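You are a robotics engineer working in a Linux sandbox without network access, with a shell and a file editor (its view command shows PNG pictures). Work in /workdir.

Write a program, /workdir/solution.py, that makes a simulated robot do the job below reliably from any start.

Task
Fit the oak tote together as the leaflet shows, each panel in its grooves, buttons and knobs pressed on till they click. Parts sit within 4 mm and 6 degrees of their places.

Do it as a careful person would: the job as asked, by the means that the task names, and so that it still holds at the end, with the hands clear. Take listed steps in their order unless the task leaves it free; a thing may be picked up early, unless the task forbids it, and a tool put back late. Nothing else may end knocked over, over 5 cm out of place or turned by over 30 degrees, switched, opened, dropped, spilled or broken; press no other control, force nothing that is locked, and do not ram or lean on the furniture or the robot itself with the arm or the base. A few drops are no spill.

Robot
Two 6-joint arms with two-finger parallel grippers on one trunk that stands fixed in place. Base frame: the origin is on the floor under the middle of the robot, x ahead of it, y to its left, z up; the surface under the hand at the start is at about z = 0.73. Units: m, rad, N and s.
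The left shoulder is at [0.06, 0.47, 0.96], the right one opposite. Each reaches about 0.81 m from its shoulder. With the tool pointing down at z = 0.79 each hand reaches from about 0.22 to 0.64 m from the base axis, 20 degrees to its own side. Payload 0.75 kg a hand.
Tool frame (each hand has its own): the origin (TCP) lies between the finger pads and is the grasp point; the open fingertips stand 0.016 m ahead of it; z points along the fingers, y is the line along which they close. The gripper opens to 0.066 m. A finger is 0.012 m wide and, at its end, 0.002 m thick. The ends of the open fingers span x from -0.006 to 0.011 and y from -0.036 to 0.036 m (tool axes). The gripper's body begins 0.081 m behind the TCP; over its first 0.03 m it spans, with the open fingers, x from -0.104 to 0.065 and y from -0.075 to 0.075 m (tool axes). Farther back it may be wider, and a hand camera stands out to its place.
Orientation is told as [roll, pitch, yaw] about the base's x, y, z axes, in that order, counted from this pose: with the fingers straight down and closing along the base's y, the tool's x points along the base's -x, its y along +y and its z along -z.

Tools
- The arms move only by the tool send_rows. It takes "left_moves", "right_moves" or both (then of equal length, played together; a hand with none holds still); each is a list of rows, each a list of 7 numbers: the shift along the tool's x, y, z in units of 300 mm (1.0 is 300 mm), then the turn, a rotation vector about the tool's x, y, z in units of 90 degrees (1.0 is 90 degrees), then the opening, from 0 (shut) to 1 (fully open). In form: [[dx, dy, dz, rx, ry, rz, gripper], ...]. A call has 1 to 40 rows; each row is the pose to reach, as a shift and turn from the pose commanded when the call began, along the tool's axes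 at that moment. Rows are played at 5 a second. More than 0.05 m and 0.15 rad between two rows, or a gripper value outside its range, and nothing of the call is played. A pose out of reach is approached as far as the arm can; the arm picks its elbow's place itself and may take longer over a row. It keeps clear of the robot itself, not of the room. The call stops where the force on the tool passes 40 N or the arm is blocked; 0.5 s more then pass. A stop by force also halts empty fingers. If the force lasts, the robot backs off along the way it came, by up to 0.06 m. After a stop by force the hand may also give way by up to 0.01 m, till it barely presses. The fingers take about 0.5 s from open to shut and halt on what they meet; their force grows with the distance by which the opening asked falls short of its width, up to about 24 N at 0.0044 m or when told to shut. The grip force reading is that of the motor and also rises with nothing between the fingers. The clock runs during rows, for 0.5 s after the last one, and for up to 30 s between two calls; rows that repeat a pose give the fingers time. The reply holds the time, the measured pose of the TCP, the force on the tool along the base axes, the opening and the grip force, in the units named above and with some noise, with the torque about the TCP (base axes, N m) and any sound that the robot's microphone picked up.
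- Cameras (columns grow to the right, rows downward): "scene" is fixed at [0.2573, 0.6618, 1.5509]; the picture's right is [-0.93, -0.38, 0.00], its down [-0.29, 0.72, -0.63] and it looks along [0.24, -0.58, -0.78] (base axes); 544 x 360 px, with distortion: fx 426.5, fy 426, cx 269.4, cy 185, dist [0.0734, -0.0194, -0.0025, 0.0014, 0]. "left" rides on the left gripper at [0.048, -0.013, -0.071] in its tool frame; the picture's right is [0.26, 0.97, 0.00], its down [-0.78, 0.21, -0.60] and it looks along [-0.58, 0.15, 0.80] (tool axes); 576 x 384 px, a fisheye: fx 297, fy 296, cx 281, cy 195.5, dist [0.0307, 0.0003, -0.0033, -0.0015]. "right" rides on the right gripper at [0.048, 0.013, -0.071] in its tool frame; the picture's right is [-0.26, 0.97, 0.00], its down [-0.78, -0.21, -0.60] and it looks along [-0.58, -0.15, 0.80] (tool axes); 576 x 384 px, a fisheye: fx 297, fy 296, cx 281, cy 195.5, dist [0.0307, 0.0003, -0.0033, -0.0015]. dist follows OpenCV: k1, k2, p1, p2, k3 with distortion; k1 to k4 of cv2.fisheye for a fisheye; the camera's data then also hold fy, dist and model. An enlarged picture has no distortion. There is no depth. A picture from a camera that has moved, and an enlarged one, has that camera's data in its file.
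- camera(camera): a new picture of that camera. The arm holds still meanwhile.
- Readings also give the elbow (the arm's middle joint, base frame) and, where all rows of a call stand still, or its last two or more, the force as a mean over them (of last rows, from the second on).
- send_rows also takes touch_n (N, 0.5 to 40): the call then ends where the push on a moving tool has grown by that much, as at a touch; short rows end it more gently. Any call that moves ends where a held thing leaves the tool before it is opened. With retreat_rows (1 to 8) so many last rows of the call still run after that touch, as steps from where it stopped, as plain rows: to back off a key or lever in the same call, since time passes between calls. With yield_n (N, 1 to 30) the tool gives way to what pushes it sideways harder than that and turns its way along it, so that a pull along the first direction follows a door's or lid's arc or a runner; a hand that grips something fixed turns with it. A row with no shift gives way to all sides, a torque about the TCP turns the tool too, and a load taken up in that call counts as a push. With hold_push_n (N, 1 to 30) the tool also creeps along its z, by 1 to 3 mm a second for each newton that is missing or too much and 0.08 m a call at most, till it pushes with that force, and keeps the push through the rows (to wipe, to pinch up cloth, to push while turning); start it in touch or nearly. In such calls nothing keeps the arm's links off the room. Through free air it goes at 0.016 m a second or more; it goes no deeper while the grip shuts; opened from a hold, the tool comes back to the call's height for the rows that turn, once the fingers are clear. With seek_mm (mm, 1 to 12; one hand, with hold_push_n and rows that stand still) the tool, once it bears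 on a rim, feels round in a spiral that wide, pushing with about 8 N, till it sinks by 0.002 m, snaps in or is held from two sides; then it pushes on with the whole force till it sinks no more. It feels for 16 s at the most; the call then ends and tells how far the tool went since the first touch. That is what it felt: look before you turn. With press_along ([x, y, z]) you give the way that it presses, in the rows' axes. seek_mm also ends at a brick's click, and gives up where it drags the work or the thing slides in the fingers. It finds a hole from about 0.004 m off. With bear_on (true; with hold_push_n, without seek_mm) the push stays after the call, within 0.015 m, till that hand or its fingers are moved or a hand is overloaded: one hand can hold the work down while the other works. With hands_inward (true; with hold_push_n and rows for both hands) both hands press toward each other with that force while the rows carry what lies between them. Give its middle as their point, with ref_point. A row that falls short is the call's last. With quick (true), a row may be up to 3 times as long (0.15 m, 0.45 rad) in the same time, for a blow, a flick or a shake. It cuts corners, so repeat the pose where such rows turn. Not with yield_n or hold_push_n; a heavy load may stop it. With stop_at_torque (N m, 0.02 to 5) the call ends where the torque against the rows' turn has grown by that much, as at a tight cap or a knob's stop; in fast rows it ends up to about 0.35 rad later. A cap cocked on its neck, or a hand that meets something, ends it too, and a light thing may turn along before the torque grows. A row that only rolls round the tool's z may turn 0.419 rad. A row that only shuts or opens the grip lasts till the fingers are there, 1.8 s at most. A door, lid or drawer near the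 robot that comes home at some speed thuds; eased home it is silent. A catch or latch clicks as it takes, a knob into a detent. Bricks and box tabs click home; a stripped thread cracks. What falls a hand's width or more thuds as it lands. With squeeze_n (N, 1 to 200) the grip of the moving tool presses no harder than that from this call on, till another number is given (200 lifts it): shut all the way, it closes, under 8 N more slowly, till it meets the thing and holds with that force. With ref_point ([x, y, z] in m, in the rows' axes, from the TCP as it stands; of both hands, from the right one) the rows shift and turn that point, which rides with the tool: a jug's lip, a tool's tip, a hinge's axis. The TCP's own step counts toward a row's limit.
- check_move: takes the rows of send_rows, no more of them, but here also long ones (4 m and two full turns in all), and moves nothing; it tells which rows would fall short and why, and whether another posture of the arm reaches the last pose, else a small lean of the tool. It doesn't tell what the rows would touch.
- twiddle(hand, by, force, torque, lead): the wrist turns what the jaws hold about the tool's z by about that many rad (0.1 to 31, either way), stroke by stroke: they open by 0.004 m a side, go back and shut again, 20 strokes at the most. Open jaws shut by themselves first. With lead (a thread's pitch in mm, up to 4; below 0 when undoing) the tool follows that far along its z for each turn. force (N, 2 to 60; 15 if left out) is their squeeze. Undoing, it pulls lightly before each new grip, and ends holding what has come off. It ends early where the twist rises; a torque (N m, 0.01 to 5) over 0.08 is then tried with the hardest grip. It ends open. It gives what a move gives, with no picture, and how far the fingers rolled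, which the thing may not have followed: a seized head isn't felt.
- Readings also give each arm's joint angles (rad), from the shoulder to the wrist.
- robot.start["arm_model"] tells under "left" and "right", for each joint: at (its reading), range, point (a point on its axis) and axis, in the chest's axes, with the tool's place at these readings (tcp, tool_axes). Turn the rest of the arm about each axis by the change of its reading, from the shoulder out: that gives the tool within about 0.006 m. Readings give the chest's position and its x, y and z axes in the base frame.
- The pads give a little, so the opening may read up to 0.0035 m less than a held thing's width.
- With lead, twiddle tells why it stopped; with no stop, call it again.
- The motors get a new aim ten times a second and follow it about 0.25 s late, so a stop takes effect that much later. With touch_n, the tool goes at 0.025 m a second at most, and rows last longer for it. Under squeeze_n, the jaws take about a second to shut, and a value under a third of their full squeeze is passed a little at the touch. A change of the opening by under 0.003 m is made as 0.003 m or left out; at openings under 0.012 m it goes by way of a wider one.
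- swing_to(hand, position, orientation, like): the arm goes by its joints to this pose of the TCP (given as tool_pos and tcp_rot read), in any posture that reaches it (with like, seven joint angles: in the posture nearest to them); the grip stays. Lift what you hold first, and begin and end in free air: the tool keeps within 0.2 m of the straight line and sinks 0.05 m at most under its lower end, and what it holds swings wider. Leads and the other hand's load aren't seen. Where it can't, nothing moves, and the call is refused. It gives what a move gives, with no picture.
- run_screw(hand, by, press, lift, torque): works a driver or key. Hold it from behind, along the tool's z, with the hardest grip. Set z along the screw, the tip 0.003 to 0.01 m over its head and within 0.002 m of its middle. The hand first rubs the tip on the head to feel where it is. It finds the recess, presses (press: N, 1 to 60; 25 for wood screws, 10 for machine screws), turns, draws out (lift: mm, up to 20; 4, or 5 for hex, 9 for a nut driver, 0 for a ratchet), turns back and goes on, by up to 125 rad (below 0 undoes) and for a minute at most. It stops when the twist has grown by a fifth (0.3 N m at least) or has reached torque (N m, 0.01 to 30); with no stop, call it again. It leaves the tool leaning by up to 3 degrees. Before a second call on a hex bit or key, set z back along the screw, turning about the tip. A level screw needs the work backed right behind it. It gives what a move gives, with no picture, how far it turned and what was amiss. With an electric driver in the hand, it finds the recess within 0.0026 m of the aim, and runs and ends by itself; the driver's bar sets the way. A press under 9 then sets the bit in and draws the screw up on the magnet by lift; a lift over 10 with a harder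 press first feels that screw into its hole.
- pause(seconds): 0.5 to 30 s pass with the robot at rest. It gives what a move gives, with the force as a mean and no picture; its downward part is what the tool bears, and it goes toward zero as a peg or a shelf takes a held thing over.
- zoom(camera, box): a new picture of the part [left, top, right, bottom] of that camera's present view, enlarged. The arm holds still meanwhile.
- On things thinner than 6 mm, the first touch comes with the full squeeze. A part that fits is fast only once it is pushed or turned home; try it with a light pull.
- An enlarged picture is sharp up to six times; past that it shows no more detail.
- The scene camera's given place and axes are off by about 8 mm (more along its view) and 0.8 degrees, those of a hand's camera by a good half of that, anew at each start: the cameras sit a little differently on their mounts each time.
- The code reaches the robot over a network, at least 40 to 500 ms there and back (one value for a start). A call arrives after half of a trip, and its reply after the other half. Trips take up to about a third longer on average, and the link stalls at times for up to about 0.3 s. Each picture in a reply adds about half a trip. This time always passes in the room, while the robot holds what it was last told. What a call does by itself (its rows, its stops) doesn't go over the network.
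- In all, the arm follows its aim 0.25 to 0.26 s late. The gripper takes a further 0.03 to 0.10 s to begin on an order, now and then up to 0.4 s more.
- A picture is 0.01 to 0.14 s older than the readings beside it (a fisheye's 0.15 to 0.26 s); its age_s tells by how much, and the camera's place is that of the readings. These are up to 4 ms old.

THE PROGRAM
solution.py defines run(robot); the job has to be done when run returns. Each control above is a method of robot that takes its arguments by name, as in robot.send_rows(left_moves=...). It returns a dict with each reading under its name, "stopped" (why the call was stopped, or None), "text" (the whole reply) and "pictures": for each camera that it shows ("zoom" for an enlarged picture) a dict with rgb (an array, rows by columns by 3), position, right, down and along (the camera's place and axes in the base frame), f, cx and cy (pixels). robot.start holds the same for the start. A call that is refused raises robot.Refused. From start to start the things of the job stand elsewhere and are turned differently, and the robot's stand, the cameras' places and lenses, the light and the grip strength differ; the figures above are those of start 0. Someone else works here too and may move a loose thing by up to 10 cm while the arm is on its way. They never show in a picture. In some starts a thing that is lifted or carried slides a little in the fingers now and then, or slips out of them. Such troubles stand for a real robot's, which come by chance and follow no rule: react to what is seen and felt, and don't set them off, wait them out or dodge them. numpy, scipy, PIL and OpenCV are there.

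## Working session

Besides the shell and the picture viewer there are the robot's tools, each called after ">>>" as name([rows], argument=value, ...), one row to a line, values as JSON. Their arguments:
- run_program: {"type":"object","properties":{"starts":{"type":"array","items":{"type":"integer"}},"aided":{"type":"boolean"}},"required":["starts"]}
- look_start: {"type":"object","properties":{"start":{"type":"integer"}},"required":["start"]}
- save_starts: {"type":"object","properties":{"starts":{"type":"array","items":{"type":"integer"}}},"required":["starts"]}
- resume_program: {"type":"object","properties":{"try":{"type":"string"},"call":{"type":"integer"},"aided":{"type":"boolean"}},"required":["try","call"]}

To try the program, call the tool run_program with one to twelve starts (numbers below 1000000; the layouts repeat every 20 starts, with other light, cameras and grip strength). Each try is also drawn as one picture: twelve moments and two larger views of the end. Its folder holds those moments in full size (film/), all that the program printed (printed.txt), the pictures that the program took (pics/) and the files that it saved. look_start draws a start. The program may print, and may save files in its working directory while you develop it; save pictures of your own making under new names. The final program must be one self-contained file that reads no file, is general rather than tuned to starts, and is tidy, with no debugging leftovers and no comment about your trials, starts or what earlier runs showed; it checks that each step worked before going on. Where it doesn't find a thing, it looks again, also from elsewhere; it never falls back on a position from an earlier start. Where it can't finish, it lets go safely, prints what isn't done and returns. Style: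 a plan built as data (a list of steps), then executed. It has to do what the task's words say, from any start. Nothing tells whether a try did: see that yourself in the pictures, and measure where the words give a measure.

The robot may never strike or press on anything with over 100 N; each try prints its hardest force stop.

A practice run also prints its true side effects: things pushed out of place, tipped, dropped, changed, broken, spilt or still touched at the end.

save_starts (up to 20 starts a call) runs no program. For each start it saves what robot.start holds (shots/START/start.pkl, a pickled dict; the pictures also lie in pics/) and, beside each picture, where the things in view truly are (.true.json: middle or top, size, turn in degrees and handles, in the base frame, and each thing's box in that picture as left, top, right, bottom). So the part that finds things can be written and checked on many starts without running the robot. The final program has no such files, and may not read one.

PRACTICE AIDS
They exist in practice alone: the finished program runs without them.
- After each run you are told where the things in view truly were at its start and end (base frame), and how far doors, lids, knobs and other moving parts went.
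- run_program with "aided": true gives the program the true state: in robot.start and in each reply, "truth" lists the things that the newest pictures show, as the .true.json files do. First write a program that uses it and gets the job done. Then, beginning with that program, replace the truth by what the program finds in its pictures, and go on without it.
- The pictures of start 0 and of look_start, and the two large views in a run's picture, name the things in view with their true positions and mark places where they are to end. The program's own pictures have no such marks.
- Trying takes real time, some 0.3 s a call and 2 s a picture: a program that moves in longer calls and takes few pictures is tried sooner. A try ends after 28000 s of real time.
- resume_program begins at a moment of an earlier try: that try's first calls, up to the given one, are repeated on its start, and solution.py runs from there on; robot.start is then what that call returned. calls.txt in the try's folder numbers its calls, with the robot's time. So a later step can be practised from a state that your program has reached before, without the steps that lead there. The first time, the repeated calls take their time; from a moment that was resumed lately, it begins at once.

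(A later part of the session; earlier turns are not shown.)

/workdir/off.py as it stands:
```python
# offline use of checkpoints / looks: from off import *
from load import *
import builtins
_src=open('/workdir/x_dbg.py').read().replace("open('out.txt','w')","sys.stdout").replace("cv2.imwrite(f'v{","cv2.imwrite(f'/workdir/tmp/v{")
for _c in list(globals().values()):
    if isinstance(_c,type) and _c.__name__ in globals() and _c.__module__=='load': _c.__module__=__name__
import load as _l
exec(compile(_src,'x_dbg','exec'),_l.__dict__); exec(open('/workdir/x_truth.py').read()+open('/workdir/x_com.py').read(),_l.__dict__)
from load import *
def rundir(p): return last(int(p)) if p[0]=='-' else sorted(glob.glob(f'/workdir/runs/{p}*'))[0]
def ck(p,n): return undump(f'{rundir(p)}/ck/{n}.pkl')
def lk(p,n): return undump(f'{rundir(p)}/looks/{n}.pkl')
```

```bash
cd /workdir; cat src/j_job.py
```

```text
# --------------------------------------------------------------------------------------
# The plan, in the leaflet's order
# --------------------------------------------------------------------------------------
class Step:
    """One part to fit. `place` is its pose on the base board; each of `mates` names the part that takes it, the
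    point of the new part that enters first, and how high above its place the new part then is."""

    def __init__(self, name, kind, place, mates, tolerance, clicks=False):
        self.name, self.kind, self.place, self.mates, self.clicks = name, kind, place, mates, clicks
        self.tolerance = np.array(tolerance) * MM
        self.rise = max(height for _, _, height in mates)


def leaflet_plan():
    rows, sides, half = {"far": 1, "near": -1}, {"left": 1, "right": -1}, PITCH / 2
    tenon = [("base", (0, 0, -TENON_LENGTH), TENON_LENGTH)]
    end, low, middle = half - POST_HALF + GROOVE_DEPTH / 2, -PANEL_HEIGHT / 2, PANEL_HEIGHT / 2
    corners = [(f"{row} {side}", x * half, y * PITCH) for row, x in rows.items() for side, y in sides.items()]
    plan = [Step(f"{row} tall post", "tall post", upright((x * half, 0, 0), math.pi / 2), tenon, (0.7, 0.7))
            for row, x in rows.items()]
    plan += [Step(f"{corner} post", "corner post", upright((x, y, 0), math.atan2(-y / 2, -x) - math.pi / 4), tenon,
                  (0.7, 0.7)) for corner, x, y in corners]
    plan += [Step(f"{corner} panel", "panel", upright((x, y / 2, middle), math.copysign(math.pi / 2, y)),
                  [(f"{corner.split()[0]} tall post", (-end, 0, low), TALL_BODY),
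                   (f"{corner} post", (end, 0, low), CORNER_BODY)], (0.5, 0.3)) for corner, x, y in corners]
    plan += [Step(f"{side} end panel", "panel", upright((0, y * PITCH, middle)),
                  [(f"{row} {side} post", (x * end, 0, low), CORNER_BODY) for row, x in rows.items()], (0.5, 0.3))
             for side, y in sides.items()]
    plan += [Step(f"{corner} button", "button", shift(x, y, CORNER_BODY),
                  [(f"{corner} post", (0, 0, 0), CORNER_TOP - CORNER_BODY)], (0.5, 0.5), True) for corner, x, y in corners]
    plan += [Step("bar", "bar", shift(z=TALL_BODY + BAR_HALF[2]),
                  [(f"{row} tall post", (x * half, 0, -BAR_HALF[2]), TALL_TOP - TALL_BODY) for row, x in rows.items()],
                  (0.5, 0.5))]
    plan += [Step(f"{row} knob", "knob", shift(x * half, 0, TALL_BODY + 2 * BAR_HALF[2]),
                  [(f"{row} tall post", (0, 0, 0), TALL_TOP - TALL_BODY - 2 * BAR_HALF[2])], (0.5, 0.5), True)
             for row, x in rows.items()]
    return plan


PANEL_HEIGHT, CLEARANCE = 71 * MM, 12 * MM
PLAN = leaflet_plan()
PLACES = {"base": np.eye(4), **{step.name: step.place for step in PLAN}}


# --------------------------------------------------------------------------------------
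# Fitting one held part to the tote
# --------------------------------------------------------------------------------------
class Fitting:
    def __init__(self, job, step, arm, alike, drop):
        self.job, self.room, self.hands, self.step, self.arm = job, job.room, job.hands, step, arm
        self.thing, self.drop, self.watcher, self.looks = arm.held, drop, None, 0
        arm.hold = arm.hold @ inv(alike)
        self.thing.T = arm.tool() @ arm.hold
        self.mates = [job.tote[name] for name, _, _ in step.mates]
        self.leads = np.array([point for _, point, _ in step.mates], float)
        self.heights = np.array([height for _, _, height in step.mates])
        self.openings = [apply(inv(PLACES[name]) @ step.place, point) + UP * height for name, point, height in step.mates]

    def mouths(self):
        return np.array([apply(mate.T, point) for mate, point in zip(self.mates, self.openings)])

    def goal(self):
        """The part's pose when it is home, from where its mates stand."""
        base, mouths = self.job.tote["base"].T, self.mouths()
        R = (base @ self.step.place)[:3, :3]
        if len(mouths) > 1:
            wanted, listed = mouths[1] - mouths[0], R @ (self.leads[1] - self.leads[0])
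            R = about(2, math.atan2(wanted[1], wanted[0]) - math.atan2(listed[1], listed[0])) @ R
        return pose(R, np.mean(mouths - np.outer(self.heights, base[:3, 2]) - self.leads @ R.T, 0))

    def tool_at(self, height, goal=None):
        return (self.goal() if goal is None else goal) @ shift(z=height) @ inv(self.arm.hold)

    def misses(self):
        """Where the part's leading points are from their mouths, in the part's axes."""
        return (apply(self.thing.T, self.leads) - self.mouths()) @ self.goal()[:3, :3]

    def look(self, which):
        """Measures the part against its mates, with the working hand's camera and the watching one."""
        room, arm, thing, base = self.room, self.arm, self.thing, self.job.tote["base"]
        self.job.level_tote()
        mouths = self.mouths()
        pivot, posts = mouths[which].mean(0), [mate for mate in self.mates if mate is not base]
        around = (mouths[which, None] + np.array(square(0, 0, 0.03)) @ np.eye(2, 3)).reshape(-1, 3)
        corners = thing.corners()
        corners[:, 2] = np.minimum(corners[:, 2], pivot[2] + 0.05)
        pics = [arm.picture(np.vstack([around, corners]), 0.01)]
        if self.watcher:
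            pics.append(self.watcher.picture(np.vstack([around, mouths, thing.corners()]), 0.025))
        self.hands.inspect(arm, pics[0])
        tool = arm.tool(pics[0].q)
        slid = 0.7 if self.looks else 2.0
        self.looks += 1
        priors = {"tote": carried(spread((slid, slid, 0.7), (0.15, 0.15, 0.35 * slid)), base.T[:3, 3], pivot),
                  "watcher": spread(1.2, 0.25),
                  thing: carried(spread((1.2, 0.4, 1.2), (0.5, 1.5, 0.5), tool), apply(tool, PINCH), pivot)}
        priors.update({post: carried(spread((0.6, 0.6, 0.15), (0.5, 0.5, 2.5)), post.T[:3, 3], pivot) for post in posts})
        belief = Belief(pivot, priors)
        rest = [part for part in self.job.tote.values() if part not in posts]
        self.scores = []
        for pic, extra in zip(pics, ((), ("watcher",))):
            for things, names in [(rest, ("tote",))] + [([post], ("tote", post)) for post in posts] + [([thing], (thing,))]:
                found = belief.observe(pic, [one.solid() for one in things], names + extra, room.solids(pic.arm, things))
                self.scores.append(found.score)
        for part in self.job.tote.values():
            part.T = belief.motion("tote", part) @ part.T
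        thing.T = belief.motion(thing) @ thing.T
        arm.hold = inv(tool) @ thing.T
        self.belief, self.pics = belief, pics

    def enter(self, which):
        """Gets the leading points numbered `which`, which are level with each other, into their mouths."""
        arm, height = self.arm, self.heights[which[0]]
        for attempt in range(8):
            arm.slide(self.tool_at(height + 9 * MM))
            self.look(which)
            goal = self.goal()
            goal = moved(goal, np.mean(self.mouths()[which] - apply(goal @ shift(z=height), self.leads[which]), 0))
            T, point = self.tool_at(height, goal), apply(arm.hold, self.leads[which].mean(0))
            if turn_between(T, arm.tool()) > 3 * DEG or norm(self.misses()[which, :2].mean(0)) > 5 * MM:
                continue
            arm.slide(moved(T, UP * HOVER), pace=3 * MM)
            arm.edge_in(T, point, goal[:2, :2].T / self.step.tolerance[:, None], (0.4 if len(which) > 1 else 0.8) * DEG)
            arm.plunge(T, point, 5 * MM)
            self.look(which)
            if self.misses()[which, 2].max() < -2 * MM:
                return
        raise Trouble(f"the {self.step.name} does not go in")

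    def seat(self):
        """Lowers the part to its place, or as far as the hand can follow it."""
        for extra in (0,) if self.drop else (0, 2 * MM, 4 * MM):
            self.arm.slide(self.tool_at(self.drop - extra), pace=6 * MM, learn=0)
            if (self.misses()[:, 2] + self.heights).min() < MM:
                return

    def press(self):
        """Presses the held button or knob on till it clicks or begins to slide in the fingers."""
        arm = self.arm
        arm.bear_down(self.tool_at(0), arm.hold[:3, 3], 16, lambda height: arm.snaps or height < -2 * MM)

    def run(self):
        """Brings the part to its place and lets go of it there."""
        room, arm, step = self.room, self.arm, self.step
        poses = [self.tool_at(height) for height in np.linspace(step.rise + CLEARANCE, self.drop, 4)]
        poses.append(backed(poses[-1], STANDOFF))
        room.make_way(arm, poses)
        room.go(arm, poses[0])
        self.hands.check_hold(arm)
        mouths, arm.snaps = self.mouths(), 0
        if room.watch(room.other(arm), np.vstack([mouths + UP * MM, mouths + UP * 8 * MM]), poses):
            self.watcher = room.other(arm)
        try:
            for height in sorted(set(self.heights), reverse=True):
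                self.enter(np.flatnonzero(self.heights == height))
        except Trouble:
            arm.slide(moved(arm.tool(), UP * max(CLEARANCE - self.misses()[:, 2].min(), 0)))
            raise
        self.press() if step.clicks else self.seat()
        self.hands.let_go(arm)


# --------------------------------------------------------------------------------------
# The whole job
# --------------------------------------------------------------------------------------
class Job:
    def __init__(self, robot):
        self.room = Room(robot)
        self.hands, self.tote, self.home = Hands(self.room), {}, set()
        self.planner, self.troubles, self.floor = self.hands.planner, 0, None

    def look_over(self):
        """Calibrates the arms and finds everything on the table."""
        calibration, pics = calibrate(self.room)
        base = self.tote["base"] = calibration.landmarks[0]
        survey(self.room, calibration, pics + look_round(self.room, base))
        self.floor = base.T[2, 3]
        look_for_missing(self.room)

    def level_tote(self):
        """Stands the fitted parts upright on the level board again, each where it was last seen on it."""
        seen = self.tote["base"].T
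        base = upright((*seen[:2, 3], self.floor), yaw_of(seen))
        for name, part in self.tote.items():
            T = inv(seen) @ part.T
            part.T = base @ upright((*T[:2, 3], PLACES[name][2, 3]), yaw_of(T))

    def whim(self, costs):
        """The costs, shaken the more the more has gone wrong, so that a move which failed is not made for ever."""
        return costs + self.troubles * np.random.default_rng(self.troubles).random(np.shape(costs))

    def pick_up(self, step, direct):
        """Picks up the loose part that is easiest to bring to the step's place, after a close look at it."""
        room, how = self.room, HANDLING[step.kind]
        loose = [thing for thing in room.all(step.kind) if not thing.placed]
        if not loose:
            look_for_missing(room)
            raise Trouble(f"no {step.kind} was to be seen")
        picks = [(self.planner.picks(arm, thing) + 2 * (not thing.checked), thing, arm) for thing in loose for arm in room.arms]
        least = min(costs.min() for costs in direct.values()) + min(costs.min() for costs, _, _ in picks)
        for handovers in range(3):
            values = self.planner.values(step.kind, direct, handovers)
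            totals = self.whim(np.array([costs + values[arm] for costs, _, arm in picks]))
            if totals.min() < least + (handovers + 1) * PASSING:
                break
        if totals.min() >= NEVER:
            raise Trouble(f"no grasp brings a {step.kind} to its place")
        k, g = np.unravel_index(totals.argmin(), totals.shape)
        _, thing, arm = picks[k]
        if thing.checked or thing.kind in HOLDERS and thing.T[2, 2] > 0.99 and not self.troubles:
            self.hands.pick(arm, thing, how.G[g])
        else:
            self.hands.sight(arm, thing)

    def carry_on(self, step, arm, goal, direct):
        """Fits the held part, or passes it on or sets it down if that leads there more easily."""
        planner, how, thing, G = self.planner, HANDLING[step.kind], arm.held, inv(arm.hold)
        self.hands.check_hold(arm)
        fitting = self.whim(planner.fits(arm, thing, G[None], goal, step.rise + CLEARANCE)[..., 0] + how.cost(G))
        easiest = min(fitting.min() - 2, NEVER - 2)
        if easiest > PASSING + min(costs.min() for costs in direct.values()):
            resting, spot = planner.resting_place(arm, thing, direct)
            for handovers in range(2):
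                passing = self.whim(how.passes_from(G) + planner.values(step.kind, direct, handovers)[self.room.other(arm)])
                for k in np.argsort(passing)[:20]:
                    place = planner.meeting(arm, thing, G, how.G[k]) if passing[k] < min(easiest, resting) else None
                    if place is not None:
                        return self.hands.hand_over(arm, how.G[k], place)
            if resting < easiest:
                return self.hands.set_down(arm, spot)
        if fitting.min() >= NEVER:
            raise Trouble(f"no grasp brings the {step.kind} to its place")
        drop, way = np.unravel_index(fitting.argmin(), fitting.shape)
        Fitting(self, step, arm, how.alike[way], how.drops[drop]).run()
        self.tote[step.name], thing.placed, thing.clicked = thing, True, arm.snaps > 0
        self.near = [arm, self.room.other(arm)]

    def measure(self, step):
        """Looks at a fitted part; gives its pose, counted from where it belongs."""
        room, thing, base = self.room, self.tote[step.name], self.tote["base"]
        self.level_tote()
        rest, pics = [part for part in self.tote.values() if part is not thing], []
        for arm in self.near:
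            eye = arm.tool() @ arm.mount
            sight = thing.middle() - eye[:3, 3]
            if norm(sight) < 0.45 and unit(sight) @ eye[:3, 2] > 0.6:
                pics.append(arm.picture(thing.corners(), 0.05))
        while len(pics) < 2:
            arm = min(room.arms, key=lambda arm: norm(thing.middle() - arm.chain.shoulder))
            pics.append(look_at(room, arm, thing.middle(), 0.22, 70 * len(pics) - 35, 50, 0.04 + thing.size() / 2))
        pics = [pic for pic in pics if pic]
        for pic in pics:
            found = Fit([pic], [part.solid() for part in rest], room.solids(pic.arm, rest), thing.middle(), spread(1.5, 0.3))
            pic.T = inv(found.motion) @ pic.T
        place = base.T @ step.place
        poses = [moved(thing.T, UP * height) for height in np.arange(0, min(step.rise, 0.05), 6 * MM)]
        score, T = best_fit(pics, [one.solid() for one in room.standing([thing])], step.kind, poses, spread((1, 1, 2.5), 1), 60)
        if score < 0.25:
            raise Lost(thing, "is not in its place")
        thing.T = T
        return inv(place) @ T

    def make_sure(self, step):
        """Checks that a fitted part is home, and presses on it if it is not."""
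        thing, off = self.tote[step.name], self.measure(step)
        height = off[2, 3]
        if norm(off[:2, 3]) > 4 * MM or off[2, 2] < math.cos(8 * DEG):
            raise Lost(thing, "does not sit right")
        if height < 1.8 * MM and (thing.clicked or not step.clicks or self.pressed > 1):
            return self.home.add(step.name)
        self.pressed += 1
        if step.clicks:
            for arm in self.room.arms:
                arm.snaps = 0
            arm = self.hands.push(thing, 30, lambda arm, above: arm.snaps or above < -height - 4 * MM)
            thing.clicked = thing.clicked or arm.snaps > 0
        else:
            arm = self.hands.push(thing, 8 + height / MM / 2, lambda arm, above: above < 0.5 * MM - height)
        self.near = [arm, self.room.other(arm)]

    def advance(self, step):
        """Makes the next move of a step."""
        if step.name in self.tote:
            return self.make_sure(step)
        goal = self.tote["base"].T @ step.place
        direct = self.planner.direct(Thing(step.kind, goal), goal, step.rise + CLEARANCE)
        holders = [arm for arm in self.room.arms if arm.held]
        self.carry_on(step, holders[0], goal, direct) if holders else self.pick_up(step, direct)

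    def forget(self, thing):
        """Strikes a part out that is not where it was taken to be, and looks for it."""
        self.room.things.remove(thing)
        self.tote = {name: part for name, part in self.tote.items() if part is not thing}
        look_for_missing(self.room, thing.middle())

    def do(self, step):
        """Works at a step till it is seen to be done."""
        self.troubles = self.pressed = 0
        for _ in range(30):
            try:
                self.advance(step)
            except Trouble as trouble:
                print(f"{step.name}: {trouble}")
                self.troubles += 1
                if self.troubles > 7:
                    raise
                if isinstance(trouble, Lost) and not any(arm.held is trouble.thing for arm in self.room.arms):
                    self.forget(trouble.thing)
            if step.name in self.home:
                return
        raise Trouble(f"the {step.name} does not stay in its place")
```

```bash
cd /workdir; cat src/g_search.py src/g_plan_view.py; cat t_dry.py t_f.py
```

```text
# --------------------------------------------------------------------------------------
# Telling what stands where
# --------------------------------------------------------------------------------------
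LYING, ON_EDGE, LEVEL = about(1, math.pi / 2), about(0, math.pi / 2), np.eye(3)
STILL = [LEVEL]
FALLEN = [about(2, yaw) @ about(1, pitch * DEG) for yaw in (0, math.pi) for pitch in (0, -12, 12)]
LEANING = [about(2, yaw) @ about(1, pitch * DEG) @ about(0, roll * DEG)
           for yaw in (0, math.pi) for pitch in (0, -13, 13, -26, 26) for roll in (0, 45)]
PROPPED = (MAT + 14 * MM, MAT + 7 * MM, MAT + 21 * MM)
RESTS = {   # how a kind of part may rest, the heights above the table of what may bear it, and how it may lean there
    "panel": [(LEVEL, (MAT + 4.7 * MM,), STILL)],
    "tall post": [(LEVEL, (MAT + BOARD - TENON_LENGTH,), STILL), (LYING, (MAT, 0), FALLEN), (LYING, PROPPED, LEANING)],
    "corner post": [(LEVEL, (MAT, 0), STILL), (LYING, (MAT, 0), FALLEN), (LYING, PROPPED, LEANING)],
    "bar": [(LEVEL, (MAT, 0), STILL), (ON_EDGE, (MAT, 0), STILL), (LEVEL, PROPPED, LEANING[:10]),
            (ON_EDGE, PROPPED, LEANING[:10:2])],
}
TINTS = {"button": (0.42, 9), "knob": (0.1, 0.42)}
CAP_TURNS = ([LEVEL, about(0, math.pi)] + [about(2, k * math.pi / 3) @ about(1, 27 * DEG) for k in range(6)]
             + [about(2, k * math.pi / 6) @ LYING for k in range(12)])
TWINS = {"corner post": turns(4), "tall post": turns(4)[:2]}   # turns that leave the outline as it is
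KIT = {"panel": 6, "tall post": 2, "button": 4, "knob": 2, "bar": 1, "corner post": 4}
HOLDERS = {"tall post": "stand", "panel": "rack"}
SURE, LIKELY = 0.44, 0.37   # how well the pictures must show a part


def showing(pic, thing, solids):
    """The share of a thing that a picture should show."""
    eye, points = pic.T[:3, 3], apply(thing.T, thing.shape.extent[::1 + len(thing.shape.extent) // 16])
    shown = pic.inside(pic.project(points), 5) & ((points - eye) @ pic.T[:3, 2] > 0)
    if shown.any():
        shown &= ~hidden(eye, points, [(shape, pic.T @ T) for shape, T in pic.screens] + in_view(pic, solids), 2 * MM)
    return shown.mean()


def best_fit(pics, solids, kind, poses, cov, guesses=30, count=6):
    """Fits a thing near each pose to the pictures that show it best; gives the best share of edges found and its pose."""
    fits = []
    for T in poses:
        thing = Thing(kind, T)
        worth = [showing(pic, thing, solids) ** 2 * pic.f[0] / norm(thing.middle() - pic.T[:3, 3]) for pic in pics]
        some = [pics[k] for k in np.argsort(worth)[::-1][:count] if worth[k] > 0.15 * max(worth)]
        found = Fit(some, [thing.solid()], solids, thing.middle(), cov, guesses, 540 // max(len(some), 3))
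        fits.append((found.score * min(1.0, 0.4 + 0.6 * len(some) / min(3, len(pics))), found.motion @ T))
    return max(fits, key=first)


def cap_poses(room, kind, place):
    """The ways in which a button or knob can rest at a place: flat, on its side, or tipped over an edge."""
    extent, poses = SHAPES[kind].extent, []
    supports = {room.support(place + (x, y, 0)) for x, y in square(0, 0, 7 * MM)}
    for R, support in itertools.product(CAP_TURNS, supports):
        middle = R[:, 2] * extent[:, 2].max() / 2
        poses.append(pose(R, (*(place - middle)[:2], support - (extent @ R[2]).min())))
    return poses


class Search:
    """Finds things in pictures from many sides, within a window of the table."""

    def __init__(self, room, pics, lowest, highest):
        self.room, self.pics, self.view = room, pics, PlanView(pics, lowest, highest)

    def best(self, kind, poses, cov, **options):
        return best_fit(self.pics, [one.solid() for one in self.room.standing()], kind, poses, cov, **options)

    def fixture(self, kind, poses):
        """The level thing that fits the pictures best near one of the poses."""
        _, T = self.best(kind, poses, spread((2, 2, 0.5), (0.1, 0.1, 0.7)), count=12)
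        return Thing(kind, upright((*T[:2, 3], poses[0][2, 3]), yaw_of(T)))

    def board(self, kind, z, half):
        return self.fixture(kind, [T for _, T in self.view.outlines(z, half, 2)])

    def rack(self, z):
        """The rack with its panels, from the row that their upper edges form."""
        tops = [T for _, T in self.view.outlines(z + SLOTS[0][2, 3] + PANEL_HALF[2], PANEL_HALF[:2], 9)]
        poses = [upright((*T[:2, 3], z), yaw_of(T) - math.pi / 2) @ shift(x=-slot[0, 3]) for T in tops[:4] for slot in SLOTS]
        misses = [sum(min(0.015, *(norm((T @ slot - top)[:2, 3]) for top in tops)) for slot in SLOTS) for T in poses]
        return self.fixture("full rack", [poses[k] for k in np.argsort(misses)[:3]])

    def leaflet(self, beyond):
        _, foot = self.view.outlines(self.room.table, (0, 0.21), 1, 20 * DEG, self.view.xy[..., 0] > beyond)[0]
        poses = [foot @ pose(about(1, 30 * DEG), (0, y, 4 * MM)) for y in np.linspace(-0.15, 0.15, 11)]
        return Thing("leaflet", self.best("leaflet", poses, spread((3, 12, 3), (0.3, 3, 0.7), foot), count=14)[1])

    def guesses(self, kind):
        """Batches of places, each with how plain it is, the poses that the part may have there and their covariance."""
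        shape, table = SHAPES[kind], self.room.table
        if kind in TINTS:
            radius, _, height = shape.extent.max(0)
            for support in (MAT, MAT + BOARD):
                yield [(share, cap_poses(self.room, kind, T[:3, 3]), spread((2.5, 2.5, 1), 7))
                       for share, T in self.view.blobs(table + support + height / 2, radius, *TINTS[kind], 20) if share > 0.2]
        for R, supports, leans in RESTS.get(kind, ()):
            body = shape.cores.reshape(-1, 3)
            body = (body[body[:, 2] >= 0] if kind in TWINS else body) @ R.T
            half, middle = np.ptp(body, axis=0)[:2] / 2, (body.min(0) + body.max(0)) / 2
            ways = [pose(lean @ R, -UP * np.ptp(body[:, 2]) / 2) @ shift(*-R.T @ middle) for lean in leans]
            tilt = 0.7 if leans is STILL and kind != "bar" else 5
            for support in supports:
                places = self.view.outlines(table + support + body[:, 2].max() - (shape.extent @ R[2]).min(), half, 60)
                yield [(share, [T @ way for way in ways], spread((2, 2, 0.8 + 0.6 * tilt), (tilt, tilt, 0.06 / max(half))))
                       for share, T in places]

    def free(self, kind, T, slack=4.5 * MM):
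        """Whether a part could be there without sinking into anything but its own holder."""
        holders = self.room.all(HOLDERS.get(kind)) if T[2, 2] > 0.95 else []
        return SHAPES[kind].bulk.at(T).gap(self.room.obstacles(without=holders)) > -slack

    def find(self, kind, count):
        """Adds the parts of a kind that it finds to the room, looking on till it is sure of so many."""
        found, sure = [], 0
        for batch in self.guesses(kind):
            batch = ((share, [T for T in poses if self.free(kind, T, 5.5 * MM if kind == "panel" else 9 * MM)], cov) for share, poses, cov in batch)
            for share, poses, cov in itertools.islice((guess for guess in batch if guess[1]), count - sure + 4):
                score, T = self.best(kind, poses, cov)
                if score > 0.25:
                    score, T = self.best(kind, T @ TWINS.get(kind, turns(1)), cov / 4, guesses=10, count=8)
                    found.append((math.sqrt(score * share), T))
            sure += self.admit(kind, found, SURE, len(found))
            if sure >= count:
                return
        self.admit(kind, found, LIKELY, count - sure)

    def find_missing(self):
        for kind, count in missing(self.room).items():
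            self.find(kind, count)

    def admit(self, kind, found, least, most):
        added = 0
        for score, T in sorted(found, key=first, reverse=True):
            if score > least and added < most and self.free(kind, T):
                self.room.things.append(Thing(kind, T))
                added += 1
        return added


def table_window(base):
    return base.T[:3, 3] - (0.27, 0.5, 0), base.T[:3, 3] + (0.33, 0.52, 0)


def survey(room, calibration, pics):
    """Finds the fixtures, calibrates the arms anew on them, and finds the parts."""
    base = calibration.landmarks[0]
    search, top = Search(room, pics, *table_window(base)), base.T[2, 3]
    mat, stand, rack = search.board("mat", top - BOARD, MAT_HALF), search.board("stand", top, STAND_HALF), search.rack(top - BOARD)
    for doubt in (spread(3, 0.6), spread(1, 0.25)):
        calibration.sightings = []
        for pic, landmark in itertools.product(pics, (base, stand, rack, mat)):
            solids = [one.solid() for one in (base, stand, rack) if one is not landmark]
            found = Fit([pic], [landmark.solid()], solids, pic.T[:3, 3] + 0.3 * pic.T[:3, 2], doubt)
            if found.score > 0.45 and found.support > 8:
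                calibration.add(pic, landmark, found, found.motion @ landmark.T)
        calibration.solve()
        for pic in pics:
            pic.arm.correct(pic)
    search = Search(room, pics, *table_window(base))
    room.mat, room.table = mat, mat.T[2, 3] - MAT
    leaflet = search.leaflet(base.T[0, 3] + 0.18)
    room.furniture = (Boxes.between([(0.2, -1, 0), (1.2, 1, room.table)]) + mat.shape.bulk.at(mat.T)
                      + leaflet.shape.bulk.at(leaflet.T))
    room.things = [base, stand, Thing("rack", rack.T)] + [Thing("panel", rack.T @ slot) for slot in SLOTS]
    search.find_missing()


def look_for_missing(room, near=None):
    """Looks for the parts that the room lacks: about a place first, if one is given, then over the whole table."""
    base = room.all("base")[0]
    if near is not None:
        target = np.array([*near[:2], room.table + 0.03])
        arm = min(room.arms, key=lambda arm: norm(target - arm.chain.shoulder))
        pics = [look_at(room, arm, target, 0.3, swing, 25, 0.19) for swing in (-75, -25, 25, 75)]
        if sum(map(bool, pics)) > 1:
            Search(room, [pic for pic in pics if pic], target - 0.19, target + 0.19).find_missing()
    for swing in (20, -20):
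        if missing(room):
            Search(room, look_round(room, base, swing), *table_window(base)).find_missing()


def missing(room):
    return {kind: count - len(room.all(kind)) for kind, count in KIT.items() if count > len(room.all(kind))}


# --------------------------------------------------------------------------------------
# Many pictures laid over each other on level planes, to find what stands on the table
# --------------------------------------------------------------------------------------
CELL, BINS = 2 * MM, 12


def open_pixels(pic):
    """Where in a picture the robot's own hands do not show."""
    uv = np.stack(np.meshgrid(np.arange(3.5, pic.w, 8), np.arange(3.5, pic.h, 8)), -1)
    covered = hidden(np.zeros(3), 0.3 * pic.rays(uv).reshape(-1, 3), pic.screens, -2 * MM).reshape(uv.shape[:2])
    return cv2.resize(cv2.dilate(covered.astype(np.uint8), None), (pic.w, pic.h), interpolation=cv2.INTER_NEAREST) == 0


def edge_pixels(pic, allowed):
    """Pixels on edges, with the edges' directions and strengths."""
    gx, gy = (cv2.Sobel(pic.tone(), cv2.CV_32F, *order, scale=1 / 8) for order in ((1, 0), (0, 1)))
    xx, yy, xy = (gx * gx).sum(2), (gy * gy).sum(2), (gx * gy).sum(2)
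    angle, size = np.arctan2(2 * xy, xx - yy) / 2, np.sqrt(np.hypot(2 * xy, xx - yy))
    dx, dy = ((2000 * size * f(angle)).astype(np.int16) for f in (np.cos, np.sin))
    v, u = np.nonzero((cv2.Canny(dx, dy, 25, 45, L2gradient=True) > 0) & allowed)
    return (np.column_stack([u, v]).astype(float), np.column_stack([-np.sin(angle[v, u]), np.cos(angle[v, u])]),
            size[v, u] / (size[v, u] + 0.025))


def redness(pic):
    """High on the painted buttons, middling on the knobs and low on wood and mat, in any light."""
    v = np.log(cv2.GaussianBlur(pic.rgb.astype(np.float32), (0, 0), 1.0) + 6)
    red = v[..., 0] + v[..., 2] - 2 * v[..., 1]
    return np.minimum(red - np.median(red), v[..., 0] - v[..., 1] - 0.05)


class PlanView:
    def __init__(self, pics, lowest, highest):
        self.pics, self.lowest = pics, np.array(lowest[:2])
        self.size = tuple(np.ceil((np.array(highest[:2]) - self.lowest) / CELL).astype(int))
        self.xy = self.lowest + CELL * np.stack(np.indices(self.size), -1)
        self.open = [open_pixels(pic) for pic in pics]
        self.edges = [edge_pixels(pic, allowed) for pic, allowed in zip(pics, self.open)]
        self.levels = {}

    def views(self, z, step=1):
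        """For each picture, the pixels of the cells at height z, and which of the cells it shows well."""
        P = np.insert(self.xy[::step, ::step], 2, z, -1)
        for pic, allowed in zip(self.pics, self.open):
            uv, ray = pic.project(P), P - pic.T[:3, 3]
            shown = pic.inside(uv, 2) & (ray @ pic.T[:3, 2] > 0.02) & (np.hypot(ray[..., 0], ray[..., 1]) < -1.7 * ray[..., 2])
            yield uv, shown & (sample(allowed.astype(np.uint8), uv) > 0)

    def level(self, z):
        """For each direction and cell at height z, the share of the pictures that show such an edge there."""
        key = round(z / MM)
        if key not in self.levels:
            total, count = np.zeros((BINS,) + self.size, np.float32), np.zeros(self.size, np.float32)
            for pic, (uv, along, strength), (_, shown) in zip(self.pics, self.edges, self.views(z, 4)):
                shown = np.kron(shown, np.ones((4, 4), bool))[:self.size[0], :self.size[1]]
                at = pic.on_level(uv, z)[:, :2]
                along = unit(pic.on_level(uv + along, z)[:, :2] - at)
                turn, votes = np.arctan2(along[:, 1], along[:, 0]) * BINS / math.pi, np.zeros_like(total)
                for aside, weight in ((-0.9, 0.7), (0.9, 0.7), (-0.35, 1), (0.35, 1)):
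                    cells = np.round((at - self.lowest) / CELL + aside * along[:, ::-1] * (1, -1)).astype(int)
                    on = ((cells >= 0) & (cells < self.size)).all(1)
                    for near in (np.floor(turn[on]), np.ceil(turn[on])):
                        votes[near.astype(int) % BINS, cells[on, 0], cells[on, 1]] = weight * strength[on]
                total += votes * shown
                count += shown
            self.levels[key] = total / (count + 1)
        return self.levels[key]

    def line(self, edges, middle, direction, half):
        """The mean of the edges along a line at that offset from each cell."""
        n = int(np.clip(half / CELL, 2, 24))
        steps = np.round((middle + np.outer((np.arange(n) + 0.5) / n * 2 - 1, direction) * half) / CELL).astype(int)
        pad = np.abs(steps).max()
        plane = np.pad(edges[round(math.atan2(direction[1], direction[0]) * BINS / math.pi) % BINS], pad)
        return sum(plane[i:i + self.size[0], j:j + self.size[1]] for i, j in steps + pad) / n

    def peaks(self, score, most, apart):
        top = (score == cv2.dilate(score, np.ones((2 * int(apart / CELL) + 1,) * 2, np.uint8))) & (score > 0)
        return [tuple(cell) for cell in np.argwhere(top)[np.argsort(-score[top])[:most]]]

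    def outlines(self, z, half, most, swing=90 * DEG, allowed=True):
        """The best places, as (score, pose) pairs, for a level rectangle at height z, or a line if it has no width."""
        swing = min(swing, 45 * DEG) if half[0] == half[1] else swing
        yaws = np.linspace(-swing, swing, int(swing * max(half) / CELL / 1.1) + 4, endpoint=False)
        best, turn, edges = np.zeros(self.size, np.float32), np.zeros(self.size), self.level(z)
        for yaw in yaws:
            axes = about(2, yaw)[:2, :2].T
            sides = [(self.line(edges, side * half[1 - k] * axes[1 - k], axes[k], half[k]), half[k] ** 0.5)
                     for k in (0, 1) for side in (-1, 1) if half[k]]
            score = np.exp(sum(np.log(side + 0.03) * weight for side, weight in sides) / sum(w for _, w in sides))
            turn[score > best] = yaw
            best = np.maximum(best, score).astype(np.float32)
        return [(best[c], upright((*self.xy[c], z), turn[c])) for c in self.peaks(best * allowed, most, 0.012)]

    def blobs(self, z, radius, low, high, most):
        """The best places for a round thing at height z whose redness lies between the bounds."""
        total, count = 0, 0
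        for pic, (uv, shown) in zip(self.pics, self.views(z)):
            red = sample(redness(pic), uv)
            total, count = total + ((red > low) & (red < high) & shown), count + shown
        score = cv2.GaussianBlur((total / (count + 1)).astype(np.float32), (0, 0), 0.45 * radius / CELL)
        return [(score[c], shift(*self.xy[c], z)) for c in self.peaks(score, most, radius)]
# dry run of the plan with an ideal robot: t_dry.py [-v] N...
from off import *
import time, load
V='-v' in sys.argv; LOG=[]
def note(*a): LOG.append(' '.join(map(str,a)))
def follow(s,path,pace=0,learn=0):
    s.q=s.want=np.atleast_2d(path)[-1]
    if s.held: s.held.T=s.tool()@s.hold
Arm.follow=follow
def grip(s,o,rows=0): s.opening=o; s.gap=o if o else s.pinch
Arm.grip=grip
Arm.picture=lambda s,*a,**k:None
Hands.inspect=lambda s,arm,pic=None:None
Hands.check_hold=lambda s,arm:None
class F: score=1; motion=np.eye(4)
Hands.locate=lambda *a,**k:F
def sight(s,arm,thing):
    for d,sw,t in((.3,0,20),(.19,-40,28),(.19,40,28)):
        b=math.atan2(*(thing.middle()-arm.chain.shoulder)[1::-1]); T=s.room.viewpoint(arm,thing.middle(),d,b+sw*arm.side*DEG,t*DEG)
        if T is None: note('NOVIEW'); continue
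        arm.opening=arm.gap=FULL_GAP; s.room.make_way(arm,[T]); s.room.go(arm,T)
    thing.checked=True
Hands.sight=sight
@hook(Hands,'take')
def _(old,s,arm,thing,G,d): arm.pinch=HANDLING[thing.kind].width(G); arm.gap=HANDLING[thing.kind].opening; return old(s,arm,thing,G,d)
def enter(s,which): s.arm.slide(s.tool_at(s.heights[which[0]]+9*MM)); s.arm.slide(s.tool_at(s.heights[which[0]]-5*MM))
Fitting.enter=enter; Fitting.press=Fitting.seat
def sure(s,step): s.tote[step.name].T=s.tote['base'].T@step.place; s.home.add(step.name)
Job.make_sure=sure
def short(G): z=G[:3,2]; p=apply(G,PINCH)*1e3; return f'({p[0]:.0f},{p[2]:.0f})t{math.degrees(math.acos(-z[2])):.0f}'
@hook(Hands,'pick')
def _(old,s,arm,thing,G): note(arm.name[0].upper()+short(G)); return old(s,arm,thing,G)
@hook(Hands,'hand_over')
def _(old,s,arm,G,p): note('PASS'+short(G)); return old(s,arm,G,p)
@hook(Hands,'set_down')
def _(old,s,arm,p): note('REST'); return old(s,arm,p)
@hook(Fitting,'run')
def _(old,s):
    r=min(s.arm.room(s.tool_at(h)) for h in (s.drop,s.step.rise+.012)); g=s.arm.boxes(s.arm.posture(s.tool_at(s.drop)),HANDLING[s.step.kind].opening,False).gap(s.room.obstacles())
    old(s); note('>'+(f' drop{s.drop*1e3:.0f}' if s.drop else '')+(f' room{r:.2f}' if r<.1 else '')+(f' gap{g*1e3:.1f}' if g<.003 else '')+('' if s.watcher else ' NOWATCH'))
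load.print=lambda *a:note('!!',*a)
for n in map(int,[a for a in sys.argv[1:] if a!='-v']):
    job,base=undump(f'tmp/found{n}.pkl'); job.home=set(); t=time.time(); out=[]
    for th in job.room.things: th.checked=th.placed=th.clicked=False
    for a in job.room.arms: a.snaps=0
    for k,step in enumerate(PLAN):
        LOG.clear()
        try: job.do(step)
        except Trouble as e: dump((job,step),f'tmp/fail{n}.pkl'); out.append(f'{k}: '+' '.join(LOG[:3])+' FAIL'); break
        line=' '.join(LOG)
        if V or any(w in line for w in('!!','drop','room','REST','NO','gap')) or line.count('PASS')>1: out.append(f'{k}: {line}')
    print(n,f'{time.time()-t:.0f}s',' | '.join(out),flush=True)
from off import *
np.set_printoptions(precision=1,suppress=True)
for n in sys.argv[1:]:
    job,step=undump(f'tmp/fail{n}.pkl'); room=job.room; P=job.planner; how=HANDLING[step.kind]; goal=job.tote['base'].T@step.place
    direct=P.direct(Thing(step.kind,goal),goal,step.rise+CLEARANCE); print(n,step.name,goal[:3,3]*1e3,[(a.name,(c<NEVER).sum(),round(c.min(),1)) for a,c in direct.items()],[a.held and gname(inv(a.hold)) for a in room.arms])
    for t in room.all(step.kind):
        if not t.placed:
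            print('  ',t.middle()*1e3,f'tilt {math.acos(t.T[2,2])/DEG:.0f}')
            for a in room.arms:
                c=P.picks(a,t); print('     ',a.name,(c<NEVER).sum(),[gname(how.G[k]) for k in np.argsort(c)[:3] if c[k]<NEVER])
```

```bash
cd /workdir; cat x_hooks.py x_run.py x_dbg.py x_com.py mk.sh rs.sh o.sh off.py vs.py; cat cfg.json; cat src/g_find.py | head -100
```

```text
@hook(Hands,'locate')
def _(old,s,thing,pics,*a,**k):
    f=old(s,thing,pics,*a,**k)
    if thing is not pics[0].arm.held:
        n=show('take',pics[0],[(thing.shape,f.motion@thing.T)],s.room.solids(pics[0].arm,[thing])); say(f'  see v{n}',tw(f.twist),f'{f.score:.2f}/{f.support:.0f}')
    s.lastpic=pics[0]
    return f
@hook(Hands,'inspect')
def _(old,s,arm,pic=None):
    h=arm.hold; f=old(s,arm,pic); n=0
    if pic is None: n=show('hold',s.lastpic,[arm.held.solid()])
    s.lastpic=None
    say(f'  hold v{n}',tw(untwist(arm.hold@inv(h),PINCH)),f'{f.score:.2f}/{f.support:.0f}',f'gap {arm.gap*1e3:.1f}'); return f
@hook(Hands,'pick')
def _(old,s,arm,thing,G):
    say(stamp(),'pick',arm.name,thing.kind,np.round(thing.T[:3,3]*1e3),gname(G)); return old(s,arm,thing,G)
@hook(Hands,'hand_over')
def _(old,s,arm,G,place):
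    say(stamp(),'hand over from',arm.name,gname(G),'at',np.round(place[:3,3]*1e3)); return old(s,arm,G,place)
@hook(Fitting,'look')
def _(old,s,which):
    old(s,which); os.makedirs('looks',exist_ok=True); ns=[]
    for pic,ex in zip(s.pics,((),('watcher',))):
        M=s.belief.motion(*ex); things=[s.thing]+s.mates+[p for p in s.job.tote.values() if p not in s.mates]
        ns.append(show(s.step.name,pic,[(t.shape,M@t.T) for t in things],s.room.solids(pic.arm,things)))
    dump(s,f'looks/{ns[0]}.pkl')
    say(f'  look v{ns}','miss',*(s.misses()*1e3),'rot',rotvec(inv(s.goal())@s.thing.T)/DEG,'scores',np.round(np.array(s.scores)*100).astype(int),'tote',tw(s.belief.sum_of(['tote'])@s.belief.mean)[:3],'w',tw(s.belief.sum_of(['watcher'])@s.belief.mean)[:3],brief(s.arm))
    Fitting.now=s
@hook(Arm,'edge_in')
def _(old,s,T,point,*a):
    n=ROB[0].n; old(s,T,point,*a); say('  edged',ROB[0].n-n,*(Fitting.now.misses()*1e3),'rot',rotvec(inv(Fitting.now.goal())@s.held.T)/DEG,brief(s))
@hook(Arm,'plunge')
def _(old,s,T,point,*a):
    n=ROB[0].n; r=old(s,T,point,*a); say('  plunged',ROB[0].n-n,*(Fitting.now.misses()*1e3),brief(s)); return r
@hook(Fitting,'seat')
def _(old,s):
    n=ROB[0].n; r=old(s); say('  seated',ROB[0].n-n,*((s.misses()+np.outer(s.heights,UP))*1e3),brief(s.arm)); return r
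@hook(Fitting,'run')
def _(old,s):
    say(stamp(),'fit',s.arm.name,gname(shift(*-s.goal()[:3,3])@s.tool_at(0))); return old(s)
@hook(Hands,'set_down')
def _(old,s,arm,place):
    say(stamp(),'set down',arm.name,'at',np.round(place[:3,3]*1e3)); return old(s,arm,place)
@hook(Hands,'let_go')
def _(old,s,arm):
    say('  let go at',arm.held.T[:3,3]*1e3,(arm.tool()@arm.hold)[2,3]*1e3//.1/10,rotvec(arm.tool()@arm.hold@inv(upright((0,0,0),yaw_of(arm.held.T))))[:2]/DEG,brief(arm)); return old(s,arm)
@hook(Job,'advance')
def _(old,s,step):
    checkpoint(s,step.name); return old(s,step)
def run(robot):
    import json
    cfg=json.load(open('/workdir/cfg.json')); ROB[0]=robot=Proxy(robot)
    if cfg.get('resume'):
        job=undump(cfg['resume'],robot); robot.n=int(os.path.basename(cfg['resume'])[:-4])
    else:
        job=Job(robot)
    try:
        if cfg.get('exec'): exec(open('/workdir/'+cfg['exec']).read(),globals(),{'job':job}); return
        for k in cfg['steps']:
            step=PLAN[k]
            if step.name not in job.tote:
                job.do(step)
        checkpoint(job,'end')
    except Exception: say(traceback.format_exc())
import builtins, pickle, time, os, io, glob, traceback
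OUT=open('out.txt','w')
def say(*a,**k): builtins.print(*a,**k,file=OUT); OUT.flush()
np.set_printoptions(precision=1,suppress=True,linewidth=200)
def tw(v): return np.r_[v[:3]*1e3,v[3:]/DEG]
START=int(os.getcwd().split('start')[-1]) if 'start' in os.getcwd() else 0
NSH=[0]
def show(name,pic,movers,solids=()):
    im=pic.rgb.copy()
    for col,m in zip([(0,255,0),(0,255,255),(255,0,255),(255,255,0)]*19,movers):
        P,uv,n,ids=edge_points(pic,[m],[x for x in movers if x is not m]+list(solids),100000)
        u=np.round(uv).astype(int); im[u[:,1],u[:,0]]=col
    NSH[0]+=1; cv2.putText(im,f'{NSH[0]} {name}',(4,16),0,.55,(255,255,255),1)
    cv2.imwrite(f'v{NSH[0]:03d}.jpg',im[...,::-1],[1,92]); return NSH[0]
def gname(G):
    z=G[:3,2]; return f'p{np.round(apply(G,PINCH)*1e3)} az{math.degrees(math.atan2(z[1],z[0])):.0f} t{math.degrees(math.acos(-z[2])):.0f}'
def extra(r): return [l for l in r['text'].split('\n') if l and not l.startswith(('t:','left_','right_','chest','left j','right j'))]
def brief(arm):
    r=arm.reply; n=arm.name
    return f"F{r[n+'_contact_force']} gap {r[n+'_finger_gap']*1e3:.1f}"
class Proxy:
    def __init__(s,robot,n=0): s.r=robot; s.n=n; s.start=robot.start; s.Refused=robot.Refused; s.t=0
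    def __getattr__(s,name):
        def call(**k):
            r=getattr(s.r,name)(**k); s.n+=1; s.t=r.get('t',s.t)
            if name in('send_rows','pause') and (extra(r) or r['stopped']): say(f'   !! call {s.n}',r['stopped'],extra(r))
            return r
        return call
def _static():
    d={'cls:'+k:v for k,v in globals().items() if isinstance(v,type) and v.__module__==Thing.__module__}
    d.update({'shape:'+k:v for k,v in SHAPES.items()}); d.update({f'f{k}':v for k,v in enumerate(FINGERS)}); d.update({'step:'+s.name:s for s in PLAN}); return d
def dump(obj,path):
    ids={id(v):k for k,v in _static().items()}
    class P(pickle.Pickler):
        def persistent_id(s,o):
            if type(o) is Proxy: return 'robot'
            if isinstance(o,np.ndarray) and o.ndim==3 and o.dtype==np.float32 and o.size>1e5: return 'none'
            return ids.get(id(o))
    with open(path,'wb') as f: P(f).dump(obj)
def undump(path,robot=None):
    d={**_static(),'robot':robot,'none':None}
    class U(pickle.Unpickler):
        def persistent_load(s,k): return d[k]
    return U(open(path,'rb')).load()
def hook(cls,name):
    def deco(f):
        old=getattr(cls,name); setattr(cls,name,lambda *a,**k:f(old,*a,**k))
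    return deco
ROB=[None]
def stamp(): return f'[{ROB[0].n} t{ROB[0].t:.0f} cpu{time.process_time():.0f}]'
def checkpoint(job,tag):
    os.makedirs('ck',exist_ok=True); dump(job,f'ck/{ROB[0].n}.pkl'); say(stamp(),'CHECKPOINT',tag)
SHIFT={**{i:(0,0,0) for i in(0,1,9,11,13,14,15)},**{i:(0,-.1,0) for i in(2,8,10)},16:(0,-.15,0),3:(0,-.2,0),18:(0,-.2,0),**{i:(.05,-.05,0) for i in(4,5,6,7,12)},17:(.05,.05,0),19:(.05,-.1,0)}
def report(job,n=None):
    n=START%20 if n is None else n; d=SHIFT[n]; W=shift(.48+d[0],.01+d[1],.7587)@inv(job.room.all('base')[0].T); out=[]
    for t in job.room.things:
        if t.kind in KIT and t.kind!='panel':
            p=apply(W,t.middle()); e=min([norm(p-x[1:4]) for x in TRUTH[n] if x[0]==t.kind],default=1); tilt=math.acos(np.clip(t.T[2,2],-1,1))/DEG
            out.append(t.kind[:3]+(f':e{e*1e3:.0f}' if e<.014 else ':'+','.join(f'{x*1e3:.0f}' for x in p))+(f't{tilt:.0f}' if tilt>7 else ''))
    say('found',*out)
#!/bin/bash
cd /workdir; cat src/*.py "$@" > solution.py; python -m py_compile solution.py; date +%T
#!/bin/bash
# rs.sh RUNPREFIX CALL STEPS [EXECFILE]: build a dev solution that resumes there (RUNPREFIX - = fresh); STEPS = python expr e.g. "range(6)" or "[7,9]"
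cd /workdir
python - "$@" <<'P'
import sys,json,glob,os
a=sys.argv[1:]; c={'steps':list(eval(a[2]))}
if a[0]!='-':
    c['resume']=sorted(glob.glob(f'/workdir/runs/{a[0]}*'))[0]+f'/ck/{a[1]}.pkl'; assert os.path.exists(c['resume'])
if len(a)>3: c['exec']=a[3]
json.dump(c,open('cfg.json','w'))
P
./mk.sh x_dbg.py x_truth.py x_com.py x_hooks.py x_run.py
#!/bin/bash
cd /workdir; date +%T; grep -v 'hold v0' $(ls -d runs/* | tail -1)/out.txt | cut -c1-${1:-230}
# offline use of checkpoints / looks: from off import *
from load import *
import builtins
_src=open('/workdir/x_dbg.py').read().replace("open('out.txt','w')","sys.stdout").replace("cv2.imwrite(f'v{","cv2.imwrite(f'/workdir/tmp/v{")
for _c in list(globals().values()):
    if isinstance(_c,type) and _c.__name__ in globals() and _c.__module__=='load': _c.__module__=__name__
import load as _l
exec(compile(_src,'x_dbg','exec'),_l.__dict__); exec(open('/workdir/x_truth.py').read()+open('/workdir/x_com.py').read(),_l.__dict__)
from load import *
def rundir(p): return last(int(p)) if p[0]=='-' else sorted(glob.glob(f'/workdir/runs/{p}*'))[0]
def ck(p,n): return undump(f'{rundir(p)}/ck/{n}.pkl')
def lk(p,n): return undump(f'{rundir(p)}/looks/{n}.pkl')
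# usage: vs.py run|-1 cols scale n1 n2 ... (or a-b): sheet of the overlay pictures
from dev import *
run=sys.argv[1]; run=last(int(run)) if run[0]=='-' else sorted(glob.glob(f'runs/{run}*'))[0]
ns=[]
for a in sys.argv[4:]:
    ns+=list(range(int(a.split('-')[0]),int(a.split('-')[-1])+1))
ims=[cv2.imread(f'{run}/v{n:03d}.jpg') for n in ns if os.path.exists(f'{run}/v{n:03d}.jpg')]
sheet(ims,int(sys.argv[2]),scale=float(sys.argv[3]),rgb=False)
{"steps": [], "exec": "e1.py"}

# --------------------------------------------------------------------------------------
# Finding the base board, and calibrating the arms on it
# --------------------------------------------------------------------------------------
def board_guesses(pic, least):
    """Places of the base board that fit at least so many of its six holes to dark spots in a picture."""
    z = TABLE + MAT + BOARD
    xy = np.stack(np.meshgrid(np.arange(0.2, 0.85, 1.5 * MM), np.arange(-0.6, 0.6, 1.5 * MM), indexing="ij"), -1)
    uv = pic.project(np.dstack([xy, np.full(xy.shape[:2], z)]))
    light = sample(pic.tone()[..., 0], uv)
    dark = cv2.blur(cv2.morphologyEx(light, cv2.MORPH_BLACKHAT, np.ones((13, 13), np.uint8)), (7, 7))
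    peaks = (dark == cv2.dilate(dark, np.ones((15, 15), np.uint8))) & (dark > 0.25) & pic.inside(uv, 4)
    spots = (xy[peaks] @ (1, 1j))[np.argsort(-dark[peaks])[:40]]
    holes = np.array(HOLES) @ (1, 1j)
    guesses = []
    for a, b in itertools.permutations(spots, 2):
        if abs(abs(b - a) / PITCH - 1) < 0.1:
            for i, j in ((0, 1), (0, 3), (1, 4), (1, 2)):
                turn = (b - a) / (holes[j] - holes[i])
                centre = a - holes[i] * turn
                misses = np.abs((centre + holes * turn)[:, None] - spots).min(1)
                guesses.append((np.maximum(1 - (misses / (12 * MM)) ** 2, 0).sum(), centre, turn))
    kept = []
    for votes, centre, turn in sorted(guesses, key=lambda g: -g[0]):
        if votes > least - 0.7 and len(kept) < 3 and all(abs(centre - T[:2, 3] @ (1, 1j)) > 0.03 for T in kept):
            kept.append(upright((centre.real, centre.imag, z), wrap(np.angle(turn), math.pi)))
    return kept


def sight_board(pic, known):
    """The fit of the base board in a picture from an uncalibrated camera, and its pose there."""
    guesses = [T for T in board_guesses(pic, 4 if known else 5) if not known or norm((T - known.T)[:2, 3]) < PITCH / 2]
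    fits = [(Fit([pic], [(SHAPES["base"], T)], [], T[:3, 3], spread((5, 5, 12), (2.5, 2.5, 2)), 200), T) for T in guesses]
    found, T = max(fits, key=lambda f: f[0].support, default=(None, None))
    return (found, found.motion @ T) if found and found.score > 0.45 and found.support > 18 else (None, None)


def look_at(room, arm, target, distance, swing, tilt, reach, roll=0):
    """A picture of all within `reach` of the target; `swing` is counted from the arm's own bearing on it."""
    bearing = math.atan2(*(target - arm.chain.shoulder)[1::-1])
    T = room.viewpoint(arm, target, distance, bearing + swing * arm.side * DEG, tilt * DEG, roll * arm.side * DEG)
    if T is None:
        return None
    arm.opening = FULL_GAP if arm.held is None else arm.opening
    room.make_way(arm, [T])
    room.go(arm, T)
    pic = arm.picture(target, reach)
    pic.screens += [(shape, inv(pic.T) @ T) for shape, T in room.other(arm).solids(room.other(arm).q)]
    return pic


def calibrate(room):
    """Sights the base board from several postures of each arm. Gives the calibration and the pictures."""
    calibration, base, pics, target = Calibration(room.arms), None, [], np.array([0.48, -0.06, TABLE])
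    elsewhere = itertools.cycle((0.15, -0.27, -0.06))
    for arm in room.arms:
        room.park(room.other(arm))
        seen = 0
        for distance, swing, tilt, roll in SIGHTINGS * 3:
            reach = 0.23 if base else 0.3
            pic = look_at(room, arm, target, distance, swing, tilt, reach, roll) if seen < len(SIGHTINGS) else None
            if pic is None:
                continue
            if not any(one.arm is arm for one in pics):
                arm.find_mount([pic, arm.picture(arm.tool()[:3, 3], 0.055)])
            pics.append(pic)
            found, T = sight_board(pic, base)
            if found:
                base = base or Thing("base", upright(T[:3, 3], yaw_of(T)))
                calibration.add(pic, base, found, T)
                calibration.solve()
                seen += 1
            if base:
                target = base.T[:3, 3]
            else:
                target = (board_guesses(pic, 4) + [shift(0.48, next(elsewhere), TABLE)])[0][:3, 3]
        if seen < 3:
            raise Trouble(f"the {arm.name} camera does not find the base board")
    for pic in pics:
        pic.arm.correct(pic)
    return calibration, pics


def look_round(room, base, turned=0):
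    """Pictures of the table on both sides of the base board, each place from several sides."""
    pics = []
    for arm in room.arms[::-1]:
        for x, y, swings in SURVEY:
            target = np.array([*(base.T[:2, 3] + (x, y * arm.side)), TABLE + 0.03])
            pics += [look_at(room, arm, target, 0.35, swing + turned, 28, 0.23) for swing in swings]
        room.park(arm)
    return [pic for pic in pics if pic]


SIGHTINGS = [(0.36, 20, 20, 0), (0.33, 50, 25, 25), (0.3, -30, 35, -20), (0.3, 5, 45, 30), (0.3, 40, 45, -35)]
SURVEY = [(-0.13, 0.1, (60, -60)), (0.1, 0.17, (-40, 40)), (0.1, 0.35, (45, -45)), (-0.12, 0.34, (-75, 0, 75))]
```

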